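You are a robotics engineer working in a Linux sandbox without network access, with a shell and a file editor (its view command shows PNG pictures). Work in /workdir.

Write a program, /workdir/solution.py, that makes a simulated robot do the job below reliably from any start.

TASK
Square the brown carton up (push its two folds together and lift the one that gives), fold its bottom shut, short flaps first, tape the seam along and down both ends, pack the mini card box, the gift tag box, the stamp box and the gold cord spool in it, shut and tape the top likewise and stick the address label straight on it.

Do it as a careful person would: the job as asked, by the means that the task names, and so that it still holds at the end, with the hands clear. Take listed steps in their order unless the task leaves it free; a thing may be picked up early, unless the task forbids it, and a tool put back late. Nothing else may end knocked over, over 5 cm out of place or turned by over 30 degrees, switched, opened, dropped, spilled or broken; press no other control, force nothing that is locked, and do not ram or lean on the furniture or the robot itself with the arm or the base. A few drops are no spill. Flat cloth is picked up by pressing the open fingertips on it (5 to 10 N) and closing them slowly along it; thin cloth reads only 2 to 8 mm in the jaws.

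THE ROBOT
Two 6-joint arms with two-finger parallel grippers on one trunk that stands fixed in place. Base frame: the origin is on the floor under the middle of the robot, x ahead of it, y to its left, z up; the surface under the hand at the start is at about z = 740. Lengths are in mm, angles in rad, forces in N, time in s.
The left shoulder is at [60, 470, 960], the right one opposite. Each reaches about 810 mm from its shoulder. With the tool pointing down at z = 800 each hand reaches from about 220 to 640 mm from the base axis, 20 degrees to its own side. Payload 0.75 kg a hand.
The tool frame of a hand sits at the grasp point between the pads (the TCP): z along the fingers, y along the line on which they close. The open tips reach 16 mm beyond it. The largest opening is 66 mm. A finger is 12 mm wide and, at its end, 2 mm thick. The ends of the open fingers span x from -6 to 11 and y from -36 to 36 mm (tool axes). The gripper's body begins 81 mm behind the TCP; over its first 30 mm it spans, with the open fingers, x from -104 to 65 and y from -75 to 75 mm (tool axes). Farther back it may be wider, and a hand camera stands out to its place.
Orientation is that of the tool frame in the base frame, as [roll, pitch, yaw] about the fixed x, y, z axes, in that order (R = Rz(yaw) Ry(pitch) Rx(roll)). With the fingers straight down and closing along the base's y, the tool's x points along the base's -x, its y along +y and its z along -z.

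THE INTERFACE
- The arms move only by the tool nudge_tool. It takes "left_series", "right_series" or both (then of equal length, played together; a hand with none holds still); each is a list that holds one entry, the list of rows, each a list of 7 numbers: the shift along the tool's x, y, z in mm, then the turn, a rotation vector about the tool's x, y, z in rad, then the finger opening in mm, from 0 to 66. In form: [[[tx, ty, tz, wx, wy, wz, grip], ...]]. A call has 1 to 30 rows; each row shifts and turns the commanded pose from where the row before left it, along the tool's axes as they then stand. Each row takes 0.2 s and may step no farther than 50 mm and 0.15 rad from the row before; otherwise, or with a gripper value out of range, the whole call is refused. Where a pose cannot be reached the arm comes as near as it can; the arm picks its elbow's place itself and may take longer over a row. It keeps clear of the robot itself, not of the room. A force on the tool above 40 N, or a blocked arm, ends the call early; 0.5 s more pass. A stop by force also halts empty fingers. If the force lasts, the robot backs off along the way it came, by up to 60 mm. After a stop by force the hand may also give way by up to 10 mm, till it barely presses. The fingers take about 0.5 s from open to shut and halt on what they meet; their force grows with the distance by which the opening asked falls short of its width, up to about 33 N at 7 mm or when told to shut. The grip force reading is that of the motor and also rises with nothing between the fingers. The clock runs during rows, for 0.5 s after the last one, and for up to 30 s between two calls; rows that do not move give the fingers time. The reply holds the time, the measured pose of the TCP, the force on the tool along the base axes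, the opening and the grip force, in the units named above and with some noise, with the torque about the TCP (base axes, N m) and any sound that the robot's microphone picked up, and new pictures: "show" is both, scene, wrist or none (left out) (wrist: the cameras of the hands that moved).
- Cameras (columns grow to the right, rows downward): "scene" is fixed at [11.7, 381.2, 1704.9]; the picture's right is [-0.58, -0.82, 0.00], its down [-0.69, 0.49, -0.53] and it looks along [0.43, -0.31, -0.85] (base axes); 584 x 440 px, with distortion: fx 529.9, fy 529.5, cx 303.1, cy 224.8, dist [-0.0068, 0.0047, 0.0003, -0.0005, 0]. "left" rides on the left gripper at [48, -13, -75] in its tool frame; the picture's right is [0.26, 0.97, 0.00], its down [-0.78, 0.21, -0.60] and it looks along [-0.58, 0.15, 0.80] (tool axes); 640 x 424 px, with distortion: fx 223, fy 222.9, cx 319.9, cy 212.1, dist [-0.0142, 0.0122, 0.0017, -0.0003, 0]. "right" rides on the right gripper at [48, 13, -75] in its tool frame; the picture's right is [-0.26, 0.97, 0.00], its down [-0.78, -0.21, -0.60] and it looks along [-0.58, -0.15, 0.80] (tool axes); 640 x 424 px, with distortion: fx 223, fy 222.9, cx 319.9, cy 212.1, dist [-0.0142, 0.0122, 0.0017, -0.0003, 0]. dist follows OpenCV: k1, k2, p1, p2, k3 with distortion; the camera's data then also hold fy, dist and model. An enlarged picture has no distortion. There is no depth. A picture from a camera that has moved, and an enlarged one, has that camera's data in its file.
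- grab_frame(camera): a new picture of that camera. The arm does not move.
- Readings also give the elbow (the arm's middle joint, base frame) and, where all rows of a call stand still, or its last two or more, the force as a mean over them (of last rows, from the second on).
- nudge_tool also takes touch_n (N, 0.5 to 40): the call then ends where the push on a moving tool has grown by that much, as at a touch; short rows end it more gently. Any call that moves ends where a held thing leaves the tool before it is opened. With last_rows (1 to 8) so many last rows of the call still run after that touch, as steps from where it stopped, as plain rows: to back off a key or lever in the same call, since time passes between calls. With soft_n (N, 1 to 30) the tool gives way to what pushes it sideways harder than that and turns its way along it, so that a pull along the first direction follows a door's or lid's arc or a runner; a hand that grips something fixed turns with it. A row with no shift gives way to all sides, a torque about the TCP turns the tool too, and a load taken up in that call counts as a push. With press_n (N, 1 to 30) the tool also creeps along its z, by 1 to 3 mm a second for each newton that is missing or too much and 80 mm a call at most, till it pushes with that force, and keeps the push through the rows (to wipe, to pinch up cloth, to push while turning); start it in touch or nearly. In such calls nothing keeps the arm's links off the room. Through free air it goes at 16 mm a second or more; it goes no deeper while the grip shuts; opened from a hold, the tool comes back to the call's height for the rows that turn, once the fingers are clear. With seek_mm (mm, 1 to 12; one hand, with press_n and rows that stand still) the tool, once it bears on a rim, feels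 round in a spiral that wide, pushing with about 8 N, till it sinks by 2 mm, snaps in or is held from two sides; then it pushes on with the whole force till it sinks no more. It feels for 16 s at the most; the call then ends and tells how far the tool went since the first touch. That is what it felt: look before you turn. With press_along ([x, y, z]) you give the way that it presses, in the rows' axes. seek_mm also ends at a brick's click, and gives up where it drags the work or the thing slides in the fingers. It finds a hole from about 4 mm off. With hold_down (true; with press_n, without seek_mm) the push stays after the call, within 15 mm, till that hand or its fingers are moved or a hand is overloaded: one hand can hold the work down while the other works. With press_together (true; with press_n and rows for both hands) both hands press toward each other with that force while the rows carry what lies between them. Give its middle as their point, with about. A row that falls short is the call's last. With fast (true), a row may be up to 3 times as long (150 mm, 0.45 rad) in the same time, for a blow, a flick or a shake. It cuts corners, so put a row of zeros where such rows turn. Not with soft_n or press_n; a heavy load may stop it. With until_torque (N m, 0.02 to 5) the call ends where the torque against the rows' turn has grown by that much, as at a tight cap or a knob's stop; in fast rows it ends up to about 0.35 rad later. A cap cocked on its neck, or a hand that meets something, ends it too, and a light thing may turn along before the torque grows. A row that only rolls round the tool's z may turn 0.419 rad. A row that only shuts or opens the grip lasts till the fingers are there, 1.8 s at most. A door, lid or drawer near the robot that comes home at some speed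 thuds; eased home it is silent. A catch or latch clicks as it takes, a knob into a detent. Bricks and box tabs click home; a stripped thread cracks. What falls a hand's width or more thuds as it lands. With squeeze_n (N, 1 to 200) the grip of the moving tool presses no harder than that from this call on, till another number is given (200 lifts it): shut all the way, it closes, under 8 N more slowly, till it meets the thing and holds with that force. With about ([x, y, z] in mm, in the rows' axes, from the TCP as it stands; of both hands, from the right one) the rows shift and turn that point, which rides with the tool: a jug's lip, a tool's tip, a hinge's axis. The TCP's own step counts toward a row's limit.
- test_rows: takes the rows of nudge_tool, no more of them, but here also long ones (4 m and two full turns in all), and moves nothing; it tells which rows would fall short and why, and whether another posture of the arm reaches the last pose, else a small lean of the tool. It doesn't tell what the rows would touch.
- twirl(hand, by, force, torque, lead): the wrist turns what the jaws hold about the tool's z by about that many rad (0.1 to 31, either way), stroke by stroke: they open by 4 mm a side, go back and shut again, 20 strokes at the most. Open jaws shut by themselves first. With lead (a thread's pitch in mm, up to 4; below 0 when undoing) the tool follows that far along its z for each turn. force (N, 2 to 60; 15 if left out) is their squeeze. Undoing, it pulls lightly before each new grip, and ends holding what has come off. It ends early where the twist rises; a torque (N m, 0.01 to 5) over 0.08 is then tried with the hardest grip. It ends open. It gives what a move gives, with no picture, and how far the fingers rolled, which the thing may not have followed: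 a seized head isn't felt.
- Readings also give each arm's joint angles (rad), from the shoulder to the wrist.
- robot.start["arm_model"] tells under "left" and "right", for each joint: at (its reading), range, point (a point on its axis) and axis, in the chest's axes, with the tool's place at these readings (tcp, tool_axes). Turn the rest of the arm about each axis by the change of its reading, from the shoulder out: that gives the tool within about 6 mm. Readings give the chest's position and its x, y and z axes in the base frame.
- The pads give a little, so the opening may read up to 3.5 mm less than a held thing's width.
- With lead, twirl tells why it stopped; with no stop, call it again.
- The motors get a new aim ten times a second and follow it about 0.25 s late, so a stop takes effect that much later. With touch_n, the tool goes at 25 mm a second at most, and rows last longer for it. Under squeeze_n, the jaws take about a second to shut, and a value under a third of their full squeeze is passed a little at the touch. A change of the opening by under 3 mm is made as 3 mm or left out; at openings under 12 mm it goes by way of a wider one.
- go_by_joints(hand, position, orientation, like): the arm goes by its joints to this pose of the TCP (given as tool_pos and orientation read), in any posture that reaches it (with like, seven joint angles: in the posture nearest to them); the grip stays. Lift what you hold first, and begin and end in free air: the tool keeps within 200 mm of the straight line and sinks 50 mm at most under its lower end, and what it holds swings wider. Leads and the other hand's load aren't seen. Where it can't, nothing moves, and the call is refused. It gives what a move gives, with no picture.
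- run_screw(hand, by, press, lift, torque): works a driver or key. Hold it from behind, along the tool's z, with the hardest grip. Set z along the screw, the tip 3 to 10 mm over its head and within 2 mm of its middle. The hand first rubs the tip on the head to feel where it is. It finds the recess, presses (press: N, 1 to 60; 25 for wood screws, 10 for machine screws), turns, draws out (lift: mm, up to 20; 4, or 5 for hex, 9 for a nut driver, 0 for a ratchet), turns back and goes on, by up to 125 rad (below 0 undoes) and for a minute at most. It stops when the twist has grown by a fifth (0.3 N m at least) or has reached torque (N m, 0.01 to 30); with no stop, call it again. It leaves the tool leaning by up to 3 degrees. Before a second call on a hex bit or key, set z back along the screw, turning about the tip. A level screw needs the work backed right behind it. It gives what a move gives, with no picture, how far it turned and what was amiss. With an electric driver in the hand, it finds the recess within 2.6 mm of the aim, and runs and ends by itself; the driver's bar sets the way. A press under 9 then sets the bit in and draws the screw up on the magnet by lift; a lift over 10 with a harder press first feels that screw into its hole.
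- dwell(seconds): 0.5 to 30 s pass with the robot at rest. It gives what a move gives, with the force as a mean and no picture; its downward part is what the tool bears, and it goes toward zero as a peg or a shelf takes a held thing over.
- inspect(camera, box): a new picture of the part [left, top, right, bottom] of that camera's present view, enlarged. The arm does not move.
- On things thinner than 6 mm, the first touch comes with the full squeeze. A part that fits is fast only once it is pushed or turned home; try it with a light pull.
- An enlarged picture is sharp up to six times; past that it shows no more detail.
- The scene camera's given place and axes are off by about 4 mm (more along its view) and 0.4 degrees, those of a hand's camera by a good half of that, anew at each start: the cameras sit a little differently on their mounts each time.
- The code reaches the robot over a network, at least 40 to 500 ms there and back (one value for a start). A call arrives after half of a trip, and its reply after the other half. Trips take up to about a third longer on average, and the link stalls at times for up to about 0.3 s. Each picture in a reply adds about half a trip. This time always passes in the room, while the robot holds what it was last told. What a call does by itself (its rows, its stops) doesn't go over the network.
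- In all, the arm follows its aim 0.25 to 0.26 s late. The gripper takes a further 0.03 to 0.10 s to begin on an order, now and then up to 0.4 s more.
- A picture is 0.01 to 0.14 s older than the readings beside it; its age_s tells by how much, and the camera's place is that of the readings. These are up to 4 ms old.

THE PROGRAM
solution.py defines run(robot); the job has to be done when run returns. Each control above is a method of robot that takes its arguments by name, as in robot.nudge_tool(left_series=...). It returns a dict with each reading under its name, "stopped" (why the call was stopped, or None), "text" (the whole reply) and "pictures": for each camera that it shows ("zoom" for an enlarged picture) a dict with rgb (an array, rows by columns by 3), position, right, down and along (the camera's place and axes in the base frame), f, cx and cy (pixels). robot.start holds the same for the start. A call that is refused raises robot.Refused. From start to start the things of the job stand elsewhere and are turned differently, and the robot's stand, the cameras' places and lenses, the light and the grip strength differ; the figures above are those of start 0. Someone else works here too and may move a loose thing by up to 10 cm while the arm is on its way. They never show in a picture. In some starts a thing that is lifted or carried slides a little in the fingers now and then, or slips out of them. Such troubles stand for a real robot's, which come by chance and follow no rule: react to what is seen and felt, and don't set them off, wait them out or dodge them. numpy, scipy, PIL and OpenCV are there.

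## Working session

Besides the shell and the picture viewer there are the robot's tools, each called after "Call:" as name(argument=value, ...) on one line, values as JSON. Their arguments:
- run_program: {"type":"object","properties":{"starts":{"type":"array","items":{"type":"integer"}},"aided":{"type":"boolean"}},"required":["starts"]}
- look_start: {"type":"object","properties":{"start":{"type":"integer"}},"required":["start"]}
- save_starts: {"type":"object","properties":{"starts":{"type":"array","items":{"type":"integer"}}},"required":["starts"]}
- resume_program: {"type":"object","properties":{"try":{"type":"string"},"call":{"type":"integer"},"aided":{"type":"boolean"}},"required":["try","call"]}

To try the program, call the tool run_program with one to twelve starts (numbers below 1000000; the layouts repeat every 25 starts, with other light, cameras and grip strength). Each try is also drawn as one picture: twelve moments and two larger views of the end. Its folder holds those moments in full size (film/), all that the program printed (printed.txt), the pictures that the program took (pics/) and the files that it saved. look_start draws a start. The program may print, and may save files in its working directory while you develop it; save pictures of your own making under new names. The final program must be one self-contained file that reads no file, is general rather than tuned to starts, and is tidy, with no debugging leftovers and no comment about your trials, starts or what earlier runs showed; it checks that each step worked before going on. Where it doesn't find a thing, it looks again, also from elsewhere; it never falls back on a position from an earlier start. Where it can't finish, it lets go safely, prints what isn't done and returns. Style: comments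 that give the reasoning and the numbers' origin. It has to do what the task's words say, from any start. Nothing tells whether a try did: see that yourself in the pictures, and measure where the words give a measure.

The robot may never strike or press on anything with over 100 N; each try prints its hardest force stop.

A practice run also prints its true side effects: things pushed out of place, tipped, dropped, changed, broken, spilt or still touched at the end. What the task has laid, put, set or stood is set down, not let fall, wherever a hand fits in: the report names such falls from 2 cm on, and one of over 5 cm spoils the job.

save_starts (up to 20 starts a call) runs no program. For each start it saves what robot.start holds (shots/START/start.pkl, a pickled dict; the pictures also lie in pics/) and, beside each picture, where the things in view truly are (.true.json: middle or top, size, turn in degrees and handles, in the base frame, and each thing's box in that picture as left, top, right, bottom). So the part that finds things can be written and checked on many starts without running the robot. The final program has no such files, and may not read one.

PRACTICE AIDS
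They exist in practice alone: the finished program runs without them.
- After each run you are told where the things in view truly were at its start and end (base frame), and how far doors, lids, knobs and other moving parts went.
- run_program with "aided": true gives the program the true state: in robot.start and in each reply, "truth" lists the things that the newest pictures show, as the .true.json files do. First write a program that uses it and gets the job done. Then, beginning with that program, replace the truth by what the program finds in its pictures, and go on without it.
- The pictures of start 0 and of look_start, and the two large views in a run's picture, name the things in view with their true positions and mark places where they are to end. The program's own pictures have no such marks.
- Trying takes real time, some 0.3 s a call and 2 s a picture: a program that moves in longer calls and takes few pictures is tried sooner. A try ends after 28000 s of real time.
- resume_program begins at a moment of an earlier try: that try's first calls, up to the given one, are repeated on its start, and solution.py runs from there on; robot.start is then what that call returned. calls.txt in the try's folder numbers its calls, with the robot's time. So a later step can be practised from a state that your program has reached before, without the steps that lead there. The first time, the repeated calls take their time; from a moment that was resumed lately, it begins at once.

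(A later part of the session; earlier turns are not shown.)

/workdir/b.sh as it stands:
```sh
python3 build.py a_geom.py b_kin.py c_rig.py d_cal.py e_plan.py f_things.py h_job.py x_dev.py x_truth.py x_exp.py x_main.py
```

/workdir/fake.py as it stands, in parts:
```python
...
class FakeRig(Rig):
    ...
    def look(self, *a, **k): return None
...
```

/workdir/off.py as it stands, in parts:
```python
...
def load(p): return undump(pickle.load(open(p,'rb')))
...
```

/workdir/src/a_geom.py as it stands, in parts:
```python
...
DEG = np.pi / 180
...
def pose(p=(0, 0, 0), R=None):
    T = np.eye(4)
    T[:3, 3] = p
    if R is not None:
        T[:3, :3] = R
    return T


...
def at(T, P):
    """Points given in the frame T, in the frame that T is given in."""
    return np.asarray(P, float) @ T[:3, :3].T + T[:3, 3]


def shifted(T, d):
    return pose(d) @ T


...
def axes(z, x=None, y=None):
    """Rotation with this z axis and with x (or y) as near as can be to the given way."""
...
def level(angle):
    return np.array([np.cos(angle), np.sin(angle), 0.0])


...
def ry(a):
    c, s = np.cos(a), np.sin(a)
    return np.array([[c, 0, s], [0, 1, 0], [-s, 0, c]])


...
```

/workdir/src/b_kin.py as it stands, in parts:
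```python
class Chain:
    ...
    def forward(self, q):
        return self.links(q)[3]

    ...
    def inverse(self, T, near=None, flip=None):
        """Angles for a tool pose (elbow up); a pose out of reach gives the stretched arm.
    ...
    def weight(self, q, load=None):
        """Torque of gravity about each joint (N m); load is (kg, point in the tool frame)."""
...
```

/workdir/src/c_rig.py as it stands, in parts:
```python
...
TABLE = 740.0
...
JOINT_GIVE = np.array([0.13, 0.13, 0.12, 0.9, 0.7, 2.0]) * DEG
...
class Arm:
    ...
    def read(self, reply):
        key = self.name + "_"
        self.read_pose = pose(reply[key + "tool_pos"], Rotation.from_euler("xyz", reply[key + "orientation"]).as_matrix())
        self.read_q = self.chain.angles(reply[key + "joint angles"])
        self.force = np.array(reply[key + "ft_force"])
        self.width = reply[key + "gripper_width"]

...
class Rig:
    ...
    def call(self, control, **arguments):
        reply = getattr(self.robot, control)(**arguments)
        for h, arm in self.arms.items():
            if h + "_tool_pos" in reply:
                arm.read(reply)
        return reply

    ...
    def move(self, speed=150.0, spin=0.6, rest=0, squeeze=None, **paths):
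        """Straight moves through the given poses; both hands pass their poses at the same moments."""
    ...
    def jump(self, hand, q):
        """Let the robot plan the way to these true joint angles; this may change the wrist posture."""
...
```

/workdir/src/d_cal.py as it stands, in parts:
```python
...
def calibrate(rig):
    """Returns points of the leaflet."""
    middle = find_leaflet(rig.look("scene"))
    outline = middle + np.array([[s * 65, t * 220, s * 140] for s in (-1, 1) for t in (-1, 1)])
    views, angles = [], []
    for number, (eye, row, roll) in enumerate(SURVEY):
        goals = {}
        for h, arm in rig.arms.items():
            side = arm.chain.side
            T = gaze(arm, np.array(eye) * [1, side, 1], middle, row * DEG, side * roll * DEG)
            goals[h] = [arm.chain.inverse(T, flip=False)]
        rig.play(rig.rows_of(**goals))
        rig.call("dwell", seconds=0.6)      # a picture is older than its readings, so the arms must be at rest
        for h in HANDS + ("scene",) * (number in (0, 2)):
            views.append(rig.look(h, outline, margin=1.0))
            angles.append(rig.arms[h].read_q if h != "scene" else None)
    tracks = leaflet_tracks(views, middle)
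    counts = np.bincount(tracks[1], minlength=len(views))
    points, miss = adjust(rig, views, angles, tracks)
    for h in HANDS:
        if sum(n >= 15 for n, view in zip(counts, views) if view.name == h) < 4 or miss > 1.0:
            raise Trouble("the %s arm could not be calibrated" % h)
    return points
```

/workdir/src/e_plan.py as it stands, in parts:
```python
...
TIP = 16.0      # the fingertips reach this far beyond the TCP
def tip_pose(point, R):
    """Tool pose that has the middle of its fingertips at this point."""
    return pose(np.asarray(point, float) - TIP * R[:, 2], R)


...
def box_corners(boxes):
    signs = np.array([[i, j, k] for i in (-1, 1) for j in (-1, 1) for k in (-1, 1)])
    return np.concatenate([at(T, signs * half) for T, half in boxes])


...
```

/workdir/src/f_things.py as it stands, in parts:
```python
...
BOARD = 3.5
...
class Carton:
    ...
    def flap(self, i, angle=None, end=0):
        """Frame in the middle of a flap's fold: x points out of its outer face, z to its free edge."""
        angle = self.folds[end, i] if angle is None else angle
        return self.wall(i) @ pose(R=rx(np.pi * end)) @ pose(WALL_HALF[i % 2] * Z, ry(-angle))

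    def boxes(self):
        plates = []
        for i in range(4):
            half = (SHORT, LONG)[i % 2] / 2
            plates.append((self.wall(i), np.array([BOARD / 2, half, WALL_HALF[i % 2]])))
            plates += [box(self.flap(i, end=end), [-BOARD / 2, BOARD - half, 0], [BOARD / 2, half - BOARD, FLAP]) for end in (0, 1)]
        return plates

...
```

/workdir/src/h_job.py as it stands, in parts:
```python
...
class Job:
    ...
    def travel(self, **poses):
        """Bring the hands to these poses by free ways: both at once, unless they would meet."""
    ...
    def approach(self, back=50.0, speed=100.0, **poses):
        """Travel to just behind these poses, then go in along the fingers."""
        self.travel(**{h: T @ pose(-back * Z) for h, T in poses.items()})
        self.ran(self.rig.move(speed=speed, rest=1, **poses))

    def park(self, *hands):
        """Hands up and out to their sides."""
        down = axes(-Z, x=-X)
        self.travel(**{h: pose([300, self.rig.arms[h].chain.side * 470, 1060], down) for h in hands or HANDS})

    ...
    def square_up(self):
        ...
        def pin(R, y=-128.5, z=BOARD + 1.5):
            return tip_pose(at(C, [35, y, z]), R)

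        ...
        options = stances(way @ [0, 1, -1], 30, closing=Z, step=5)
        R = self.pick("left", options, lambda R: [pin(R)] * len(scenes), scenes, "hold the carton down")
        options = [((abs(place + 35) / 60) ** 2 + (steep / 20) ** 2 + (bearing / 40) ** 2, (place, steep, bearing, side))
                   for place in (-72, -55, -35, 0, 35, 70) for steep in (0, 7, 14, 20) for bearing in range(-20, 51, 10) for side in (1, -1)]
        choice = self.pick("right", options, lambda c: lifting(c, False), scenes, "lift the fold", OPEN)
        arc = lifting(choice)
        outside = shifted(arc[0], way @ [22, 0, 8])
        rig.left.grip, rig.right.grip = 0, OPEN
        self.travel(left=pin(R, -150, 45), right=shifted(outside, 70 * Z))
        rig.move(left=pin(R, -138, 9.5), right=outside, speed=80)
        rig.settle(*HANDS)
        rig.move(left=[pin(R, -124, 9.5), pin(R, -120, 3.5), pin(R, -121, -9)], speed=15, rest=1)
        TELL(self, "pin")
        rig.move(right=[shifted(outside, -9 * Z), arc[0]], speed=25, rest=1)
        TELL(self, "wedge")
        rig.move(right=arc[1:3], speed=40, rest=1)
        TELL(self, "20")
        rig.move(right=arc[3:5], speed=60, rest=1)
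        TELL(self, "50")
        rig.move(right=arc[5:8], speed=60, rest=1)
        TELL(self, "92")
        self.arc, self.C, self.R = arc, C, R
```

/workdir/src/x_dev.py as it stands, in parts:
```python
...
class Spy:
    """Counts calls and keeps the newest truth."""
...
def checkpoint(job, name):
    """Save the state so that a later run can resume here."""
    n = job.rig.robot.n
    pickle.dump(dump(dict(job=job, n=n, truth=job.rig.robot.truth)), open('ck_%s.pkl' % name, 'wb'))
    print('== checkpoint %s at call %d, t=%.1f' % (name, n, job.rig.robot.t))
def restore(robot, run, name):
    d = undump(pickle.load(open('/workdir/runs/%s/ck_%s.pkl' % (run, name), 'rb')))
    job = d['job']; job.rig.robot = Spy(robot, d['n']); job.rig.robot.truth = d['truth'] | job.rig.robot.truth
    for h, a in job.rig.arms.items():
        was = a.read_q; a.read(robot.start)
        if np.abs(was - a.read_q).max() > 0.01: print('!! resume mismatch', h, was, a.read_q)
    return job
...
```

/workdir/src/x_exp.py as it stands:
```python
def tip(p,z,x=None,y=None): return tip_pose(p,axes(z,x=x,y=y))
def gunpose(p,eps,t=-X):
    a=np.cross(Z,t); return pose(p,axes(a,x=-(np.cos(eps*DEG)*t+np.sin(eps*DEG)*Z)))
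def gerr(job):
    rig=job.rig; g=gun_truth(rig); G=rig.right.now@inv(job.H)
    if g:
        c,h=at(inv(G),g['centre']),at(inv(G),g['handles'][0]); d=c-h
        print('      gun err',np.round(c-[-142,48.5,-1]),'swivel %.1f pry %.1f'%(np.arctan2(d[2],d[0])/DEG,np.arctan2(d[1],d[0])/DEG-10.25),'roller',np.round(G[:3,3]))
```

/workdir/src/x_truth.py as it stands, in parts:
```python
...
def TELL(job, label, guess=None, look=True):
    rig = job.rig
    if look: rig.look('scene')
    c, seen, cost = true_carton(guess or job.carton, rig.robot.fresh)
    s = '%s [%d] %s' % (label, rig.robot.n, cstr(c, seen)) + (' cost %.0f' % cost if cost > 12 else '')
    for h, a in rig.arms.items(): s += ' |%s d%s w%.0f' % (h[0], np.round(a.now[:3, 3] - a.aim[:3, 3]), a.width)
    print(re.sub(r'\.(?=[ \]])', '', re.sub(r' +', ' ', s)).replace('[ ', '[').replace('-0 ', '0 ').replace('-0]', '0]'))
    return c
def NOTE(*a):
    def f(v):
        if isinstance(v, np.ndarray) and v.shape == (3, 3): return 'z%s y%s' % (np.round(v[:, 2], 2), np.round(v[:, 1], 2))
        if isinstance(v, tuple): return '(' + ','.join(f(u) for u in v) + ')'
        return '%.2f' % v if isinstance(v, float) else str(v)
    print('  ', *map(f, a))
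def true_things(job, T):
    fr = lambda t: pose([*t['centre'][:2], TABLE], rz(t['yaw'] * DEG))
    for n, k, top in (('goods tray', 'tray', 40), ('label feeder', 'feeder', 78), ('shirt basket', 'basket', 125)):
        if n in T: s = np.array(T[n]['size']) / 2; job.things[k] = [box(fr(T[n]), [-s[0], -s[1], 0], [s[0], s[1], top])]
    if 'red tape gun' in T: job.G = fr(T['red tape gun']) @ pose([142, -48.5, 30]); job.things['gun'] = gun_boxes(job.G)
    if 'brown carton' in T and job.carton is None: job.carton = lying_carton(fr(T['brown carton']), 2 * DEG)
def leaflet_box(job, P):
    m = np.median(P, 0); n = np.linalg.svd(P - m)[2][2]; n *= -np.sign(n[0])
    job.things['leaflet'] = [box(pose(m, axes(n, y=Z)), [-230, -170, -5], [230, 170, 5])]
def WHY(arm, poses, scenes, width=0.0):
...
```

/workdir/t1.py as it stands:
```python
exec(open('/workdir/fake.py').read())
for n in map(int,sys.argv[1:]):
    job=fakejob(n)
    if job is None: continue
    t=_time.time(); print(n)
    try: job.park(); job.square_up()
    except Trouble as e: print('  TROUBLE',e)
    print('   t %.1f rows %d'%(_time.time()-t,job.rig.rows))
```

```bash
cd /workdir; python3 - <<'E'
p='/workdir/src/h_job.py'; s=open(p).read()
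a=s.index("        self.travel(left=pin(R, -150, 45)"); b=s.index('        rig.move(right=[shifted(outside, -9 * Z)')
s=s[:a]+'''        self.travel(left=pin(R, -160, 45), right=shifted(outside, 70 * Z))
        rig.move(left=pin(R, -148, 10), right=outside, speed=80)
        rig.move(left=pin(R, -148, -6), speed=25, rest=2)
        height = lambda: at(rig.left.now, TIP * Z)[2] - TABLE
        floor = height()
        rig.move(left=[pin(R, -148, floor + 4.5), pin(R, -139, floor + 4.5)], speed=20, rest=2)
        error = height() - floor - 4.5
        NOTE("floor", floor, error)
        rig.move(left=pin(R, -123, floor + 4.5 - error), speed=20, rest=1)
        NOTE("in", height() - floor)
        rig.move(left=pin(R, -122, floor - 11), speed=20, rest=1)
        NOTE("down", height() - floor)
        TELL(self, "pin")
'''+s[b:]
open(p,'w').write(s)
E
sh b.sh
```

```text
(no output)
```

Call:
resume_program(try="008_start10", call=31, aided=true)

```text
start 10: the program ran to its end; ended at 86 s after 27 calls; force stops 0; side effects: swap left bottom is still touched; picture: runs/024_start10/film.png
truly, at the start (base frame, mm): brown carton middle [498.0, 40.0, 742.0], turned -90.0 degrees; mini card box middle [588.0, 295.0, 761.0], turned -88.0 degrees; brown carton inside top [453.0, 40.0, 823.0], turned -90.0 degrees; gift tag box middle [498.0, 290.0, 758.0], turned -93.0 degrees; stamp box middle [410.0, 338.0, 759.0], turned -86.0 degrees; gold cord spool middle [410.0, 243.0, 761.0], turned 90.0 degrees; address label middle [447.0, -495.0, 815.0], turned -90.0 degrees; goods tray middle [498.0, 295.0, 745.0], turned -90.0 degrees; brown carton back bottom flap middle [407.0, -120.0, 751.0], turned to 0.0 degrees (shut 90.0, open 0.0);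 brown carton right bottom flap middle [411.0, -150.0, 745.0], turned to -0.0 degrees (shut 90.0, open 0.0); brown carton front bottom flap middle [407.0, 40.0, 742.0], turned to 0.0 degrees (shut 90.0, open 0.0); brown carton left bottom flap middle [411.0, 70.0, 748.0], turned to 0.0 degrees (shut 90.0, open 0.0); brown carton back wall middle [498.0, -120.0, 751.0], turned to 178.0 degrees (shut 90.0, open 0.0); brown carton right wall middle [498.0, -150.0, 745.0], turned to 2.0 degrees (shut 90.0, open 0.0); brown carton left wall middle [498.0, 70.0, 748.0], turned to 2.0 degrees (shut 90.0, open 0.0); brown carton back top flap middle [589.0, -120.0, 751.0], turned to 0.0 degrees (shut 90.0, open 0.0)
truly, at the end (base frame, mm): brown carton middle [494.0, 55.0, 742.0], turned -87.0 degrees; mini card box middle [588.0, 295.0, 761.0], turned -88.0 degrees; brown carton inside top [449.0, 52.0, 824.0], turned -87.0 degrees; gift tag box middle [498.0, 290.0, 758.0], turned -93.0 degrees; stamp box middle [410.0, 338.0, 759.0], turned -86.0 degrees; gold cord spool middle [410.0, 243.0, 761.0], turned 90.0 degrees; address label middle [447.0, -495.0, 815.0], turned -90.0 degrees; brown carton front bottom flap middle [402.0, 50.0, 742.0], turned to -0.0 degrees (shut 90.0, open 0.0); brown carton left bottom flap middle [405.0, 80.0, 748.0], turned to 0.4 degrees (shut 90.0, open 0.0); brown carton back bottom flap middle [411.0, -110.0, 751.0], turned to 0.0 degrees (shut 90.0, open 0.0); brown carton right bottom flap middle [417.0, -140.0, 745.0], turned to -0.0 degrees (shut 90.0, open 0.0); brown carton left wall middle [492.0, 85.0, 748.0], turned to 2.0 degrees (shut 90.0, open 0.0); brown carton back wall middle [502.0, -105.0, 751.0], turned to 178.0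 degrees (shut 90.0, open 0.0); brown carton right wall middle [504.0, -135.0, 745.0], turned to 2.0 degrees (shut 90.0, open 0.0); brown carton back top flap middle [593.0, -100.0, 751.0], turned to 0.0 degrees (shut 90.0, open 0.0); brown carton right top flap middle [591.0, -130.0, 745.0], turned to -0.0 degrees (shut 90.0, open 0.0)
truly, parts that move: brown carton back bottom flap turns from 90 (shut) to 0 (open) degrees: 0 at the start, 0 to 0 on the way, 0 at the end; brown carton right bottom flap turns from 90 (shut) to 0 (open) degrees: -0 at the start, -0 to -0 on the way, -0 at the end; brown carton front bottom flap turns from 90 (shut) to 0 (open) degrees: 0 at the start, 0 to 0 on the way, -0 at the end; brown carton left bottom flap turns from 90 (shut) to 0 (open) degrees: 0 at the start, 0 to 0.4 on the way, 0.4 at the end; brown carton back wall turns from 90 (shut) to 0 (open) degrees: 178 at the start, 178 to 178 on the way, 178 at the end; brown carton right wall turns from 90 (shut) to 0 (open) degrees: 2 at the start, 2 to 2 on the way, 2 at the end; brown carton left wall turns from 90 (shut) to 0 (open) degrees: 2 at the start, 2 to 2 on the way, 2 at the end; brown carton back top flap turns from 90 (shut) to 0 (open) degrees: 0 at the start, 0 to 0 on the way, 0 at the end
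['table', 'stand', 'tray', 'feeder', 'gun', 'leaflet']
   pick hold the carton down left 0.15 z[ 0.71  0.   -0.71] y[0.71 0.   0.71]
   pick lift the fold right 0.36 (-35,0,0,1)
   floor 4.68 9.56
   in 5.45
   down 5.38
pin [38] K[498 -40 746] hd -90 up[0 57 0] skew 2 F0[0,0,0,0] F1[?,0,?,?] |l d[7 -6 16] w0 |r d[1 7 8] w66
wedge [40] K[498 -27 746] hd -87 up[0 57 0] skew 2 F0[0,0,0,0] F1[?,0,?,?] |l d[8 -6 16] w0 |r d[8 0 11] w66
20 [42] K[498 -25 746] hd -87 up[0 57 0] skew 2 F0[0,0,0,0] F1[?,0,?,?] |l d[8 -5 15] w0 |r d[1 6 7] w66
50 [44] K[498 -25 747] hd -87 up[0 57 0] skew 2 F0[0,0,0,0] F1[0,0,?,?] |l d[8 -5 15] w0 |r d[1 3 11] w66
92 [46] K[498 -25 747] hd -87 up[0 57 0] skew 2 F0[0,0,0,0] F1[?,0,?,0] |l d[8 -5 15] w0 |r d[1 4 15] w66
== checkpoint 92 at call 46, t=66.8
arc8 [48] K[498 -25 746] hd -87 up[0 57 0] skew 2 F0[0,0,0,0] F1[?,0,0,?] |l d[8 -5 15] w0 |r d[2 3 16] w66
back [50] K[498 -25 747] hd -87 up[0 57 0] skew 2 F0[0,0,0,0] F1[0,0,?,?] |l d[8 -5 15] w0 |r d[2 4 11] w66
arc9 [53] K[498 -25 747] hd -87 up[0 57 0] skew 2 F0[0,0,0,0] F1[?,?,0,0] |l d[8 -5 15] w0 |r d[2 3 18] w66
back [55] K[498 -25 747] hd -87 up[0 57 0] skew 2 F0[0,0,0,0] F1[0,0,?,?] |l d[8 -5 15] w0 |r d[1 4 12] w66
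back [58] K[498 -25 747] hd -87 up[0 57 0] skew 2 F0[0,0,0,0] F1[0,0,?,?] |l d[8 -5 15] w0 |r d[2 3 13] w66
== checkpoint open at call 58, t=86.2
```

```bash
cd /workdir; cat src/x_sag.py; cat sagfit2.py; head -12 runs/024_start10/calls.txt | cut -c1-200; python3 - <<'E'
exec(open('off.py').read())
for r,n in (('024_start10','92'),('024_start10','open'),('008_start10','cal'),('014_start10','th20'),('020_start10','low')):
    job=load('runs/%s/ck_%s.pkl'%(r,n))['job']
    for h,a in job.rig.arms.items():
        cq=a.chain.inverse(a.command,a.read_q)
        print(r,n,h,'q',np.round(a.q/DEG),'q-aim',(a.q-a.aim_q)/DEG,'\n    read-cmd',(a.read_q-cq)/DEG,'sagmodel',JOINT_GIVE*a.chain.weight(a.q,a.load)/DEG,'drag',a.drag/DEG,'bias',a.bias/DEG, 'fk err',a.chain.forward(a.read_q)[:3,3]-a.read_pose[:3,3])
E
```

```text
import pickle
def run(robot):
    S=robot.start; log=[]; rng=np.random.default_rng(2)
    ch={h:Chain(S['arm_model'][h],np.array(S['chest position'])) for h in HANDS}
    down=axes(-Z,x=-X); cmd={}; Q={}
    for h in HANDS:
        cmd[h]=pose([330,ch[h].side*400,1050],down)
        robot.go_by_joints(hand=h,position=cmd[h][:3,3].tolist(),orientation=Rotation.from_matrix(down).as_euler('xyz').tolist())
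        Q[h]=ch[h].inverse(cmd[h],flip=False)
    for k in range(70):
        ser={}; prev={}
        n=int(rng.integers(6,14))
        for h in HANDS:
            sd=ch[h].side
            while True:
                if k%2: Tg=pose(cmd[h][:3,3]+rng.normal(0,15,3),cmd[h][:3,:3]@rot(rng.normal(0,.05,3)))
                else:
                    az=rng.uniform(-np.pi,np.pi); tilt=rng.uniform(0,60)*DEG
                    Tg=pose([rng.uniform(280,560),sd*rng.uniform(130,450),rng.uniform(900,1080)],axes(level(az)*np.sin(tilt)-Z*np.cos(tilt),x=level(np.pi+rng.uniform(-1.5,1.5))))
                d,a=gap(cmd[h],Tg)
                if d/n>45 or a/n>0.14: continue
                q=Q[h]; ok=True; qs=[]; Ts=[blend(cmd[h],Tg,(i+1)/n) for i in range(n)]
                for T in Ts:
                    q=ch[h].inverse(T,q); qs.append(q); ok&=ch[h].room(q)>0.1 and q[4]>0.3
                if ok: break
            rows=[]; A=cmd[h]
            for T in Ts:
                Dl=inv(A)@T; rows.append(Dl[:3,3].tolist()+rotvec(Dl[:3,:3]).tolist()+[66]); A=T
            ser[h+'_series']=[rows]; prev[h]=[Q[h]]+qs; cmd[h]=Tg; Q[h]=q
        r=robot.nudge_tool(**ser); r2=robot.dwell(seconds=0.5)
        for h in HANDS: log.append(dict(h=h,qs=np.array(prev[h]),q=ch[h].angles(r[h+'_joint angles']),q2=ch[h].angles(r2[h+'_joint angles']),g=ch[h].weight(Q[h]),stop=r['stopped'],t=r['time_s'],n=n))
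    pickle.dump(log,open('sag.pkl','wb'))
import pickle
exec(open('src/a_geom.py').read()); exec(open('src/b_kin.py').read())
np.set_printoptions(linewidth=200,suppress=True,precision=1)
L=pickle.load(open(f'runs/006_start1/sag.pkl','rb')); S=pickle.load(open('shots/1/start.pkl','rb'))
for h in HANDS:
    ch=Chain(S['arm_model'][h],np.array(S['chest position']))
    A=[l for l in L if l['h']==h]; E=[]
    for l in A:
        Tc=ch.forward(l['qs'][-1]); T=ch.forward(l['q2']); E.append(np.r_[T[:3,3]-Tc[:3,3],rotvec(T[:3,:3]@Tc[:3,:3].T)/DEG])
    E=np.array(E); print(h); print(E.reshape(-1,7,6).mean(1)); print('late',np.array([(l['q2']-l['q'])/DEG for l in A[10:16]]).round(2).tolist())
1 0.1 s grab_frame
2 4.1 s nudge_tool
3 5.2 s dwell
4 5.3 s inspect
5 5.4 s inspect
6 5.5 s inspect
7 7.5 s nudge_tool
8 8.7 s dwell
9 8.8 s inspect
10 9.0 s inspect
11 15.0 s nudge_tool
12 16.2 s dwell
024_start10 92 left q [-70.  52.  80.  64.  50. -25.] q-aim [ 0.36 -0.96 -0.66  1.43  0.65  0.18] 
    read-cmd [ 0.12 -0.2   0.2   0.85  0.55  0.63] sagmodel [ 0.    1.47  0.47 -0.43 -0.17  0.1 ] drag [ 0.27  0.6  -0.48  0.12 -0.13 -0.28] bias [-0.04  0.11  0.03  0.01  0.08 -0.03] fk err [ 0.6   0.4  -0.69]
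024_start10 92 right q [ 30.  32.  90.  77.  51. -20.] q-aim [ 0.27 -1.06 -0.7   0.3   0.29  0.45] 
    read-cmd [-0.22 -0.39  0.35  0.09  0.2   0.11] sagmodel [ 0.    1.33  0.55 -0.53 -0.17  0.12] drag [ 0.27  0.6  -0.48 -0.12 -0.13  0.28] bias [ 0.21  0.07 -0.04 -0.2   0.08  0.19] fk err [-0.03  0.46  0.36]
024_start10 open left q [-70.  52.  80.  64.  49. -25.] q-aim [ 0.36 -0.96 -0.66  1.43  0.54  0.18] 
    read-cmd [ 0.12 -0.2   0.2   0.85  0.43  0.63] sagmodel [ 0.    1.47  0.47 -0.42 -0.17  0.1 ] drag [ 0.27  0.6  -0.48  0.12 -0.13 -0.28] bias [-0.04  0.11  0.03  0.01  0.08 -0.03] fk err [ 0.36  0.15 -0.82]
024_start10 open right q [ 24.  29.  97.  74.  54. -25.] q-aim [-0.02 -0.83 -0.56  0.9   0.78 -0.48] 
    read-cmd [ 0.22  1.   -0.5   0.55  0.41 -0.13] sagmodel [ 0.    1.25  0.51 -0.53 -0.21  0.12] drag [-0.27 -0.6   0.48 -0.12  0.13 -0.28] bias [ 0.03  0.01 -0.01 -0.03  0.01  0.03] fk err [ 0.61 -0.16  0.19]
008_start10 cal left q [ -4. -17. 109.  -0.  87.  -4.] q-aim [ 0.03 -0.11 -0.03 -0.17  0.07  0.17] 
    read-cmd [ 0.44 -0.67  0.9  -0.08 -0.38  0.  ] sagmodel [ 0.    0.53  0.59 -0.    0.05 -0.  ] drag [-0.27  0.6  -0.48 -0.12  0.13  0.28] bias [-0.16  0.49  0.14  0.04  0.35 -0.13] fk err [ 0.19 -0.01 -0.29]
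008_start10 cal right q [  4. -17. 110.   0.  87.   4.] q-aim [-0.06 -0.1   0.04  0.03 -0.12  0.1 ] 
    read-cmd [-1.35 -0.52  1.33  1.13 -0.58 -1.13] sagmodel [0.   0.53 0.59 0.   0.05 0.  ] drag [ 0.27  0.6  -0.48 -0.12  0.13  0.28] bias [ 1.02  0.34 -0.21 -0.99  0.37  0.94] fk err [-0.05  0.2   0.13]
014_start10 th20 left q [-66.  45.  92.  66.  31. -36.] q-aim [ 0.24 -0.75 -0.55  0.34  0.3   0.08] 
    read-cmd [ 0.17 -0.55 -0.15  0.74  0.9   0.69] sagmodel [ 0.    1.38  0.45 -0.26 -0.06  0.08] drag [ 0.27  0.6  -0.48  0.12 -0.13 -0.28] bias [-0.19  0.56  0.56 -0.73 -0.57 -0.29] fk err [-0.3  -0.4   0.34]
014_start10 th20 right q [ 21.  30. 107.  56.  26. -21.] q-aim [-1.67 -0.36 -0.12  0.76 -0.37 -0.49] 
    read-cmd [-1.89  1.15  0.66  1.22 -0.36 -1.21] sagmodel [ 0.    1.2   0.45 -0.19  0.05  0.07] drag [ 0.27 -0.6  -0.48 -0.12  0.13  0.28] bias [-0.06  0.29  0.16 -0.51 -0.09  0.48] fk err [ 0.47 -0.39  0.13]
020_start10 low left q [-40.  47.  85. -52.  20.   1.] q-aim [-0.04 -0.69 -0.42  0.09  0.05 -0.13] 
    read-cmd [ 0.25 -0.55 -0.13  1.25  0.22 -1.09] sagmodel [ 0.    1.46  0.5   0.14  0.17 -0.08] drag [-0.27  0.6  -0.48 -0.12 -0.13  0.28] bias [-0.04  0.72  0.67 -0.82  0.11  0.54] fk err [-0.17  0.39 -0.7 ]
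020_start10 low right q [ 29.  27. 106. 112.  39.  -2.] q-aim [ 0.12 -0.16 -0.08 -0.27  0.2   0.23] 
    read-cmd [-0.14  0.14 -0.14 -0.56 -0.12  0.99] sagmodel [ 0.    1.56  0.73 -0.58 -0.79  0.54] drag [ 0.27  0.6   0.48  0.12  0.13 -0.28] bias [-0.    0.66  0.31 -0.36 -0.61  0.02] fk err [ 0.41  0.01 -0.15]
```

```bash
cd /workdir; python3 - <<'E'
p='/workdir/src/d_cal.py'; s=open(p).read()
s=s.replace('''    views, angles = [], []
    for number''','''    views, angles = [], []
    for h, arm in rig.arms.items():
        # Rows count from the commanded pose, which the readings do not tell; a move to a given pose fixes it.
        rig.jump(h, arm.q - [0, 0.05, 0, 0, 0, 0])
    for number''')
open(p,'w').write(s)
E
cat > src/x_main.py <<'E'
def run(robot):
    job=Job(Spy(robot)); rig=job.rig
    job.leaflet=calibrate(rig); leaflet_box(job,job.leaflet)
    job.park(); rig.look('scene')
    true_things(job,rig.robot.truth); print(list(job.things))
    TELL(job,'parked')
    checkpoint(job,'cal')
    job.square_up()
    checkpoint(job,'92')
    for k in (8,9):
        rig.move(right=job.arc[k],speed=60,rest=1); TELL(job,'arc%d'%k)
        rig.move(right=job.arc[5:k][::-1],speed=60,rest=2); TELL(job,'back')
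        rig.move(right=job.arc[6:k+1],speed=60)
    rig.move(right=job.arc[5:9][::-1],speed=60,rest=2)
    job.carton=TELL(job,'back')
    checkpoint(job,'open')
E
sh b.sh
```

```text
(no output)
```

Call:
run_program(starts=[10], aided=true)

```text
start 10: the program ran to its end; ended at 85 s after 59 calls; force stops 0; side effects: swap right bottom is still touched; swap front bottom is still touched; picture: runs/025_start10/film.png
truly, at the start (base frame, mm): brown carton middle [498.0, 40.0, 742.0], turned -90.0 degrees; mini card box middle [588.0, 295.0, 761.0], turned -88.0 degrees; brown carton inside top [453.0, 40.0, 823.0], turned -90.0 degrees; gift tag box middle [498.0, 290.0, 758.0], turned -93.0 degrees; stamp box middle [410.0, 338.0, 759.0], turned -86.0 degrees; gold cord spool middle [410.0, 243.0, 761.0], turned 90.0 degrees; address label middle [447.0, -495.0, 815.0], turned -90.0 degrees; goods tray middle [498.0, 295.0, 745.0], turned -90.0 degrees; brown carton back bottom flap middle [407.0, -120.0, 751.0], turned to 0.0 degrees (shut 90.0, open 0.0); brown carton right bottom flap middle [411.0, -150.0, 745.0], turned to -0.0 degrees (shut 90.0, open 0.0); brown carton front bottom flap middle [407.0, 40.0, 742.0], turned to 0.0 degrees (shut 90.0, open 0.0); brown carton left bottom flap middle [411.0, 70.0, 748.0], turned to 0.0 degrees (shut 90.0, open 0.0); brown carton back wall middle [498.0, -120.0, 751.0], turned to 178.0 degrees (shut 90.0, open 0.0); brown carton right wall middle [498.0, -150.0, 745.0], turned to 2.0 degrees (shut 90.0, open 0.0); brown carton left wall middle [498.0, 70.0, 748.0], turned to 2.0 degrees (shut 90.0, open 0.0); brown carton back top flap middle [589.0, -120.0, 751.0], turned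 to 0.0 degrees (shut 90.0, open 0.0)
truly, at the end (base frame, mm): brown carton middle [501.0, 42.0, 742.0], turned -89.0 degrees; mini card box middle [588.0, 295.0, 761.0], turned -88.0 degrees; brown carton inside top [457.0, 41.0, 824.0], turned -89.0 degrees; gift tag box middle [498.0, 290.0, 758.0], turned -93.0 degrees; stamp box middle [410.0, 338.0, 759.0], turned -86.0 degrees; gold cord spool middle [410.0, 243.0, 761.0], turned 90.0 degrees; address label middle [447.0, -495.0, 815.0], turned -90.0 degrees; brown carton front bottom flap middle [410.0, 40.0, 742.0], turned to -0.0 degrees (shut 90.0, open 0.0); brown carton right bottom flap middle [417.0, -107.0, 814.0], turned to 0.0 degrees (shut 90.0, open 0.0); brown carton right wall middle [504.0, -106.0, 815.0], turned to 63.5 degrees (shut 90.0, open 0.0); brown carton back bottom flap middle [411.0, -31.0, 889.0], turned to 0.0 degrees (shut 90.0, open 0.0); brown carton back wall middle [503.0, -29.0, 889.0], turned to 116.5 degrees (shut 90.0, open 0.0); brown carton left bottom flap middle [412.0, 117.0, 817.0], turned to -1.3 degrees (shut 90.0, open 0.0); brown carton right top flap middle [591.0, -104.0, 814.0], turned to -0.0 degrees (shut 90.0, open 0.0); brown carton back top flap middle [594.0, -28.0, 889.0], turned to 0.0 degrees (shut 90.0, open 0.0); brown carton left wall middle [500.0, 118.0, 816.0], turned to 63.5 degrees (shut 90.0, open 0.0)
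truly, parts that move: brown carton back bottom flap turns from 90 (shut) to 0 (open) degrees: 0 at the start, 0 to 0 on the way, 0 at the end; brown carton right bottom flap turns from 90 (shut) to 0 (open) degrees: -0 at the start, -0 to -0 on the way, 0 at the end; brown carton front bottom flap turns from 90 (shut) to 0 (open) degrees: 0 at the start, 0 to 0 on the way, -0 at the end; brown carton left bottom flap turns from 90 (shut) to 0 (open) degrees: 0 at the start, -1.6 to 0 on the way, -1.3 at the end; brown carton back wall turns from 90 (shut) to 0 (open) degrees: 178 at the start, 65.6 to 178 on the way, 116.5 at the end; brown carton right wall turns from 90 (shut) to 0 (open) degrees: 2 at the start, 2 to 114.4 on the way, 63.5 at the end; brown carton left wall turns from 90 (shut) to 0 (open) degrees: 2 at the start, 2 to 101.8 on the way, 63.5 at the end; brown carton back top flap turns from 90 (shut) to 0 (open) degrees: 0 at the start, 0 to 0 on the way, 0 at the end
['table', 'stand', 'leaflet', 'tray', 'feeder', 'gun']
parked [32] K[498 -40 746] hd -90 up[0 57 0] skew 2 F0[?,?,?,?] F1[?,?,?,?] |l d[1 0 4] w66 |r d[0 0 2] w66
== checkpoint cal at call 32, t=41.4
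   pick hold the carton down left 0.16 z[ 0.71  0.   -0.71] y[0.71 0.   0.71]
   pick lift the fold right 0.36 (-35,0,0,1)
   floor -1.69 4.53
   in 4.07
   down 2.21
pin [39] K[500 -41 746] hd -90 up[0 57 0] skew 2 F0[?,0,-2,0] F1[?,0,0,0] |l d[1 -7 13] w0 |r d[0 1 0] w66
wedge [41] K[501 -40 747] hd -89 up[0 57 0] skew 2 F0[?,0,-2,0] F1[?,0,0,0] |l d[2 -6 12] w0 |r d[5 -8 1] w66
20 [43] K[501 -36 770] hd -89 up[0 57 0] skew 19 F0[0,0,-1,0] F1[?,0,?,0] |l d[2 -6 12] w0 |r d[6 -9 -2] w66
50 [45] K[502 -14 801] hd -89 up[0 57 0] skew 46 F0[0,0,-1,0] F1[0,0,?,?] |l d[2 -6 12] w0 |r d[3 -6 -3] w66
92 [47] K[501 41 824] hd -89 up[0 57 0] skew 89 F0[0,0,-1,0] F1[0,0,?,?] |l d[3 -6 12] w0 |r d[4 -4 3] w66
== checkpoint 92 at call 47, t=65.5
arc8 [49] K[501 58 822] hd -89 up[0 57 0] skew 102 F0[0,0,-1,0] F1[0,0,?,?] |l d[3 -6 12] w0 |r d[4 -3 4] w66
back [51] K[502 7 816] hd -89 up[0 57 0] skew 64 F0[0,0,-1,0] F1[0,0,?,?] |l d[3 -6 12] w0 |r d[2 0 0] w66
arc9 [54] K[501 74 817] hd -89 up[0 57 0] skew 114 F0[0,0,-1,0] F1[0,0,?,0] |l d[3 -6 12] w0 |r d[5 -3 4] w66
back [56] K[502 6 815] hd -89 up[0 57 0] skew 63 F0[0,0,-1,0] F1[0,0,?,?] |l d[3 -6 12] w0 |r d[0 0 -3] w66
back [59] K[502 6 815] hd -89 up[0 57 0] skew 64 F0[0,0,-1,0] F1[0,0,?,?] |l d[3 -6 12] w0 |r d[0 -1 0] w66
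== checkpoint open at call 59, t=84.6
```

```bash
cd /workdir; cat > src/x_main.py <<'E'
def run(robot):
    job=restore(robot,'025_start10','92'); rig=job.rig; C=job.C; way=C[:3,:3]
    def P(skew,r=138):
        e=np.interp(skew,[20,65,92,116,150],[45,33,30,35,55])*DEG
        z=way@(np.cos(e)*level(np.pi-10*DEG)-np.sin(e)*Z)
        point=[110,-20,-1]+ry(-skew*DEG)@[r,0,-BOARD]
        return tip_pose(at(C,point),axes(z,y=Z))@pose([0,33,0])
    cur=[92]
    def to(a,label=None):
        n=int(abs(a-cur[0])/10)+1
        rig.move(right=[P(s) for s in np.linspace(cur[0],a,n+1)[1:]],speed=90,rest=2); cur[0]=a
        if label: TELL(job,label)
    to(116); to(30,'after116')
    rig.call('dwell',seconds=8); TELL(job,'later')
    to(116); rig.call('dwell',seconds=12); TELL(job,'held'); to(40,'after116held')
    to(140,'140'); to(50,'after140')
    rig.call('dwell',seconds=8); TELL(job,'later')
    checkpoint(job,'open')
E
sh b.sh
```

```text
(no output)
```

Call:
resume_program(try="025_start10", call=47, aided=true)

```text
start 10: the program ran to its end; ended at 123 s after 16 calls; force stops 0; side effects: swap front bottom is still touched; picture: runs/026_start10/film.png
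truly, at the start (base frame, mm): brown carton middle [498.0, 40.0, 742.0], turned -90.0 degrees; mini card box middle [588.0, 295.0, 761.0], turned -88.0 degrees; brown carton inside top [453.0, 40.0, 823.0], turned -90.0 degrees; gift tag box middle [498.0, 290.0, 758.0], turned -93.0 degrees; stamp box middle [410.0, 338.0, 759.0], turned -86.0 degrees; gold cord spool middle [410.0, 243.0, 761.0], turned 90.0 degrees; address label middle [447.0, -495.0, 815.0], turned -90.0 degrees; goods tray middle [498.0, 295.0, 745.0], turned -90.0 degrees; brown carton back bottom flap middle [407.0, -120.0, 751.0], turned to 0.0 degrees (shut 90.0, open 0.0); brown carton right bottom flap middle [411.0, -150.0, 745.0], turned to -0.0 degrees (shut 90.0, open 0.0); brown carton front bottom flap middle [407.0, 40.0, 742.0], turned to 0.0 degrees (shut 90.0, open 0.0); brown carton left bottom flap middle [411.0, 70.0, 748.0], turned to 0.0 degrees (shut 90.0, open 0.0); brown carton back wall middle [498.0, -120.0, 751.0], turned to 178.0 degrees (shut 90.0, open 0.0); brown carton right wall middle [498.0, -150.0, 745.0], turned to 2.0 degrees (shut 90.0, open 0.0); brown carton left wall middle [498.0, 70.0, 748.0], turned to 2.0 degrees (shut 90.0, open 0.0); brown carton back top flap middle [589.0, -120.0, 751.0], turned to 0.0 degrees (shut 90.0, open 0.0)
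truly, at the end (base frame, mm): brown carton middle [504.0, 46.0, 742.0], turned -88.0 degrees; mini card box middle [588.0, 295.0, 761.0], turned -88.0 degrees; brown carton inside top [459.0, 45.0, 824.0], turned -88.0 degrees; gift tag box middle [498.0, 290.0, 758.0], turned -93.0 degrees; stamp box middle [410.0, 338.0, 759.0], turned -86.0 degrees; gold cord spool middle [410.0, 243.0, 761.0], turned 90.0 degrees; address label middle [447.0, -495.0, 815.0], turned -90.0 degrees; brown carton front bottom flap middle [412.0, 43.0, 742.0], turned to -0.0 degrees (shut 90.0, open 0.0); brown carton right wall middle [509.0, -78.0, 822.0], turned to 80.8 degrees (shut 90.0, open 0.0); brown carton right bottom flap middle [421.0, -81.0, 822.0], turned to -0.0 degrees (shut 90.0, open 0.0); brown carton back bottom flap middle [413.0, 17.0, 903.0], turned to 0.0 degrees (shut 90.0, open 0.0); brown carton right top flap middle [596.0, -75.0, 822.0], turned to -0.0 degrees (shut 90.0, open 0.0); brown carton left bottom flap middle [412.0, 143.0, 823.0], turned to -1.3 degrees (shut 90.0, open 0.0); brown carton back wall middle [505.0, 21.0, 903.0], turned to 99.2 degrees (shut 90.0, open 0.0); brown carton left wall middle [500.0, 145.0, 823.0], turned to 80.8 degrees (shut 90.0, open 0.0); brown carton back top flap middle [596.0, 25.0, 903.0], turned to 0.0 degrees (shut 90.0, open 0.0)
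truly, parts that move: brown carton back bottom flap turns from 90 (shut) to 0 (open) degrees: 0 at the start, 0 to 0 on the way, 0 at the end; brown carton right bottom flap turns from 90 (shut) to 0 (open) degrees: -0 at the start, -0 to -0 on the way, -0 at the end; brown carton front bottom flap turns from 90 (shut) to 0 (open) degrees: 0 at the start, 0 to 0 on the way, -0 at the end; brown carton left bottom flap turns from 90 (shut) to 0 (open) degrees: 0 at the start, -1.6 to 0 on the way, -1.3 at the end; brown carton back wall turns from 90 (shut) to 0 (open) degrees: 178 at the start, 45 to 178 on the way, 99.2 at the end; brown carton right wall turns from 90 (shut) to 0 (open) degrees: 2 at the start, 2 to 135 on the way, 80.8 at the end; brown carton left wall turns from 90 (shut) to 0 (open) degrees: 2 at the start, 2 to 135 on the way, 80.8 at the end; brown carton back top flap turns from 90 (shut) to 0 (open) degrees: 0 at the start, 0 to 0 on the way, 0 at the end
after116 [50] K[502 -17 797] hd -89 up[0 57 0] skew 42 F0[0,0,-1,0] F1[0,0,?,?] |l d[3 -6 12] w0 |r d[0 -3 -1] w66
later [52] K[502 -17 797] hd -89 up[0 57 0] skew 42 F0[0,0,-1,0] F1[0,0,?,?] |l d[3 -6 12] w0 |r d[0 -3 -1] w66
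held [55] K[501 74 817] hd -89 up[0 57 0] skew 113 F0[0,0,-1,0] F1[0,0,?,0] |l d[3 -6 12] w0 |r d[4 -5 3] w66
after116held [57] K[502 -2 810] hd -89 up[0 57 0] skew 57 F0[0,0,-1,0] F1[0,0,?,?] |l d[3 -6 12] w0 |r d[2 -1 3] w66
140 [59] K[501 103 800] hd -88 up[0 57 0] skew 135 F0[0,0,?,0] F1[0,0,?,0] |l d[6 -5 13] w0 |r d[8 -4 13] w66
after140 [61] K[504 34 822] hd -88 up[0 57 0] skew 81 F0[0,0,-1,0] F1[0,0,?,?] |l d[6 -5 13] w0 |r d[3 1 1] w66
later [63] K[504 34 822] hd -88 up[0 57 0] skew 81 F0[0,0,-1,0] F1[0,0,?,?] |l d[6 -5 13] w0 |r d[3 1 1] w66
== checkpoint open at call 63, t=122.8
```

```bash
cd /workdir; cat > src/x_main.py <<'E'
def run(robot):
    job=restore(robot,'026_start10','open'); rig=job.rig
    job.carton=TELL(job,'start'); C=job.carton.floor(); way=C[:3,:3]
    def P(skew,r=138):
        e=np.interp(skew,[20,65,92,116,150],[45,33,30,35,55])*DEG
        z=way@(np.cos(e)*level(np.pi-10*DEG)-np.sin(e)*Z)
        point=[110,-20,-1]+ry(-skew*DEG)@[r,0,-BOARD]
        return tip_pose(at(C,point),axes(z,y=Z))@pose([0,33,0])
    cur=[50]
    def to(a,label=None):
        n=int(abs(a-cur[0])/10)+1
        rig.move(right=[P(s) for s in np.linspace(cur[0],a,n+1)[1:]],speed=110,rest=2); cur[0]=a
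        if label: job.carton=TELL(job,label)
    to(138); rig.call('dwell',seconds=4); to(65,'after138 4s')
    to(138); rig.call('dwell',seconds=20); TELL(job,'held'); to(65,'after138 20s')
    rig.call('dwell',seconds=15); job.carton=TELL(job,'later')
    checkpoint(job,'open')
    c=job.carton
    rig.right.grip=0
    def F(a,r=60):
        e=25*DEG; b=np.interp(a,[0,90,135],[25,65,80])*DEG
        return tip(at(c.flap(0,a*DEG),[BOARD/2,15,r]),way@(np.cos(e)*level(np.pi-b)-np.sin(e)*Z),y=Z)
    job.approach(right=F(-12)); cur=[-12]
    def fl(a,label=None):
        n=int(abs(a-cur[0])/15)+1
        rig.move(right=[F(s) for s in np.linspace(cur[0],a,n+1)[1:]],speed=80,rest=2); cur[0]=a
        if label: TELL(job,label)
    fl(45,'f45'); fl(90,'f90'); fl(20,'back'); fl(115,'f115'); fl(135,'f135'); fl(40,'back')
    fl(135); rig.call('dwell',seconds=8); fl(40,'back held')
    rig.look('scene',box_corners(c.boxes()))
    checkpoint(job,'flap')
E
sh b.sh
```

```text
(no output)
```

Call:
resume_program(try="026_start10", call=63, aided=true)

```text
start 10: the program ran to its end; ended at 208 s after 31 calls; force stops 0; side effects: none; picture: runs/027_start10/film.png
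truly, at the start (base frame, mm): brown carton middle [498.0, 40.0, 742.0], turned -90.0 degrees; mini card box middle [588.0, 295.0, 761.0], turned -88.0 degrees; brown carton inside top [453.0, 40.0, 823.0], turned -90.0 degrees; gift tag box middle [498.0, 290.0, 758.0], turned -93.0 degrees; stamp box middle [410.0, 338.0, 759.0], turned -86.0 degrees; gold cord spool middle [410.0, 243.0, 761.0], turned 90.0 degrees; address label middle [447.0, -495.0, 815.0], turned -90.0 degrees; goods tray middle [498.0, 295.0, 745.0], turned -90.0 degrees; brown carton back bottom flap middle [407.0, -120.0, 751.0], turned to 0.0 degrees (shut 90.0, open 0.0); brown carton right bottom flap middle [411.0, -150.0, 745.0], turned to -0.0 degrees (shut 90.0, open 0.0); brown carton front bottom flap middle [407.0, 40.0, 742.0], turned to 0.0 degrees (shut 90.0, open 0.0); brown carton left bottom flap middle [411.0, 70.0, 748.0], turned to 0.0 degrees (shut 90.0, open 0.0); brown carton back wall middle [498.0, -120.0, 751.0], turned to 178.0 degrees (shut 90.0, open 0.0); brown carton right wall middle [498.0, -150.0, 745.0], turned to 2.0 degrees (shut 90.0, open 0.0); brown carton left wall middle [498.0, 70.0, 748.0], turned to 2.0 degrees (shut 90.0, open 0.0); brown carton back top flap middle [589.0, -120.0, 751.0], turned to 0.0 degrees (shut 90.0, open 0.0)
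truly, at the end (base frame, mm): brown carton middle [524.0, 56.0, 742.0], turned -82.0 degrees; mini card box middle [588.0, 295.0, 761.0], turned -88.0 degrees; brown carton inside top [480.0, 50.0, 824.0], turned -82.0 degrees; gift tag box middle [498.0, 290.0, 758.0], turned -93.0 degrees; stamp box middle [410.0, 338.0, 759.0], turned -86.0 degrees; gold cord spool middle [410.0, 243.0, 761.0], turned 90.0 degrees; address label middle [447.0, -495.0, 815.0], turned -90.0 degrees; brown carton front bottom flap middle [433.0, 43.0, 742.0], turned to -0.6 degrees (shut 90.0, open 0.0); brown carton right bottom flap middle [453.0, -62.0, 824.0], turned to 1.5 degrees (shut 90.0, open 0.0); brown carton back bottom flap middle [433.0, 52.0, 906.0], turned to 0.0 degrees (shut 90.0, open 0.0); brown carton left bottom flap middle [421.0, 160.0, 824.0], turned to -1.2 degrees (shut 90.0, open 0.0); brown carton right wall middle [539.0, -50.0, 824.0], turned to 93.1 degrees (shut 90.0, open 0.0); brown carton back wall middle [523.0, 65.0, 905.0], turned to 86.9 degrees (shut 90.0, open 0.0); brown carton left wall middle [508.0, 171.0, 824.0], turned to 93.1 degrees (shut 90.0, open 0.0); brown carton front top flap middle [614.0, 69.0, 742.0], turned to 0.9 degrees (shut 90.0, open 0.0); brown carton right top flap middle [626.0, -38.0, 823.0], turned to 0.0 degrees (shut 90.0, open 0.0)
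truly, parts that move: brown carton back bottom flap turns from 90 (shut) to 0 (open) degrees: 0 at the start, 0 to 0 on the way, 0 at the end; brown carton right bottom flap turns from 90 (shut) to 0 (open) degrees: -0 at the start, -0 to 2.2 on the way, 1.5 at the end; brown carton front bottom flap turns from 90 (shut) to 0 (open) degrees: 0 at the start, -0.6 to 0 on the way, -0.6 at the end; brown carton left bottom flap turns from 90 (shut) to 0 (open) degrees: 0 at the start, -1.3 to 0 on the way, -1.2 at the end; brown carton back wall turns from 90 (shut) to 0 (open) degrees: 178 at the start, 45 to 178 on the way, 86.9 at the end; brown carton right wall turns from 90 (shut) to 0 (open) degrees: 2 at the start, 2 to 135 on the way, 93.1 at the end; brown carton left wall turns from 90 (shut) to 0 (open) degrees: 2 at the start, 2 to 93.1 on the way, 93.1 at the end; brown carton back top flap turns from 90 (shut) to 0 (open) degrees: 0 at the start, 0 to 0 on the way, 0 at the end
start [64] K[504 34 822] hd -88 up[0 57 0] skew 81 F0[0,0,-1,0] F1[0,0,?,?] |l d[6 -5 13] w0 |r d[3 1 1] w66
after138 4s [68] K[504 50 824] hd -87 up[0 57 0] skew 91 F0[0,0,-1,0] F1[0,0,?,0] |l d[7 -4 13] w0 |r d[2 -1 1] w66
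held [71] K[502 106 800] hd -87 up[0 57 0] skew 135 F0[0,0,-1,0] F1[0,0,?,0] |l d[8 -4 13] w0 |r d[3 -2 8] w66
after138 20s [73] K[505 54 823] hd -87 up[0 57 0] skew 93 F0[0,0,-1,0] F1[0,0,?,0] |l d[8 -4 13] w0 |r d[1 0 0] w66
later [75] K[505 54 823] hd -87 up[0 57 0] skew 93 F0[0,0,-1,0] F1[0,0,?,0] |l d[8 -4 13] w0 |r d[1 0 0] w66
== checkpoint open at call 75, t=179.5
   [call 78] right hand out of reach, approached as far as the arm can: row 4 (row 4: joint 4 at its end (1 is at the shoulder); short by 15.0 mm and 0.14 rad)
f45 [79] K[504 78 819] hd -87 up[0 57 0] skew 111 F0[2,0,-1,0] F1[0,0,?,0] |l d[8 -4 13] w0 |r d[-5 -16 4] w0
   [call 80] right hand out of reach, approached as far as the arm can: row 1 (row 1: joint 4 at its end (1 is at the shoulder); short by 10.0 mm and 0.087 rad)
f90 [81] K[504 79 818] hd -87 up[0 57 0] skew 111 F0[2,0,-1,0] F1[0,0,?,0] |l d[8 -4 13] w0 |r d[-42 -40 5] w0
back [83] K[505 54 823] hd -87 up[0 57 0] skew 93 F0[2,0,-1,0] F1[0,0,?,0] |l d[8 -4 13] w0 |r d[-12 -52 12] w0
   [call 84] right hand out of reach, approached as far as the arm can: row 6 (row 6: joint 4 at its end (1 is at the shoulder); short by 6.0 mm and 0.052 rad)
f115 [85] K[504 77 819] hd -87 up[0 57 0] skew 110 F0[2,0,-1,0] F1[0,0,?,0] |l d[8 -4 13] w0 |r d[-59 -40 6] w0
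   [call 86] right hand out of reach, approached as far as the arm can: row 1 (row 1: joint 4 at its end (1 is at the shoulder); short by 6.0 mm and 0.052 rad)
f135 [87] K[504 77 819] hd -87 up[0 57 0] skew 110 F0[2,0,-1,0] F1[0,0,?,0] |l d[8 -4 13] w0 |r d[-75 -30 5] w0
back [89] K[505 54 823] hd -87 up[0 57 0] skew 93 F0[2,0,-1,0] F1[0,0,?,0] |l d[8 -4 13] w0 |r d[-43 -72 13] w0
back held [93] K[524 60 824] hd -82 up[0 57 0] skew 93 F0[2,0,-1,-1] F1[0,0,?,1] |l d[8 -3 10] w0 |r d[-41 -72 13] w0
== checkpoint flap at call 94, t=207.6
```

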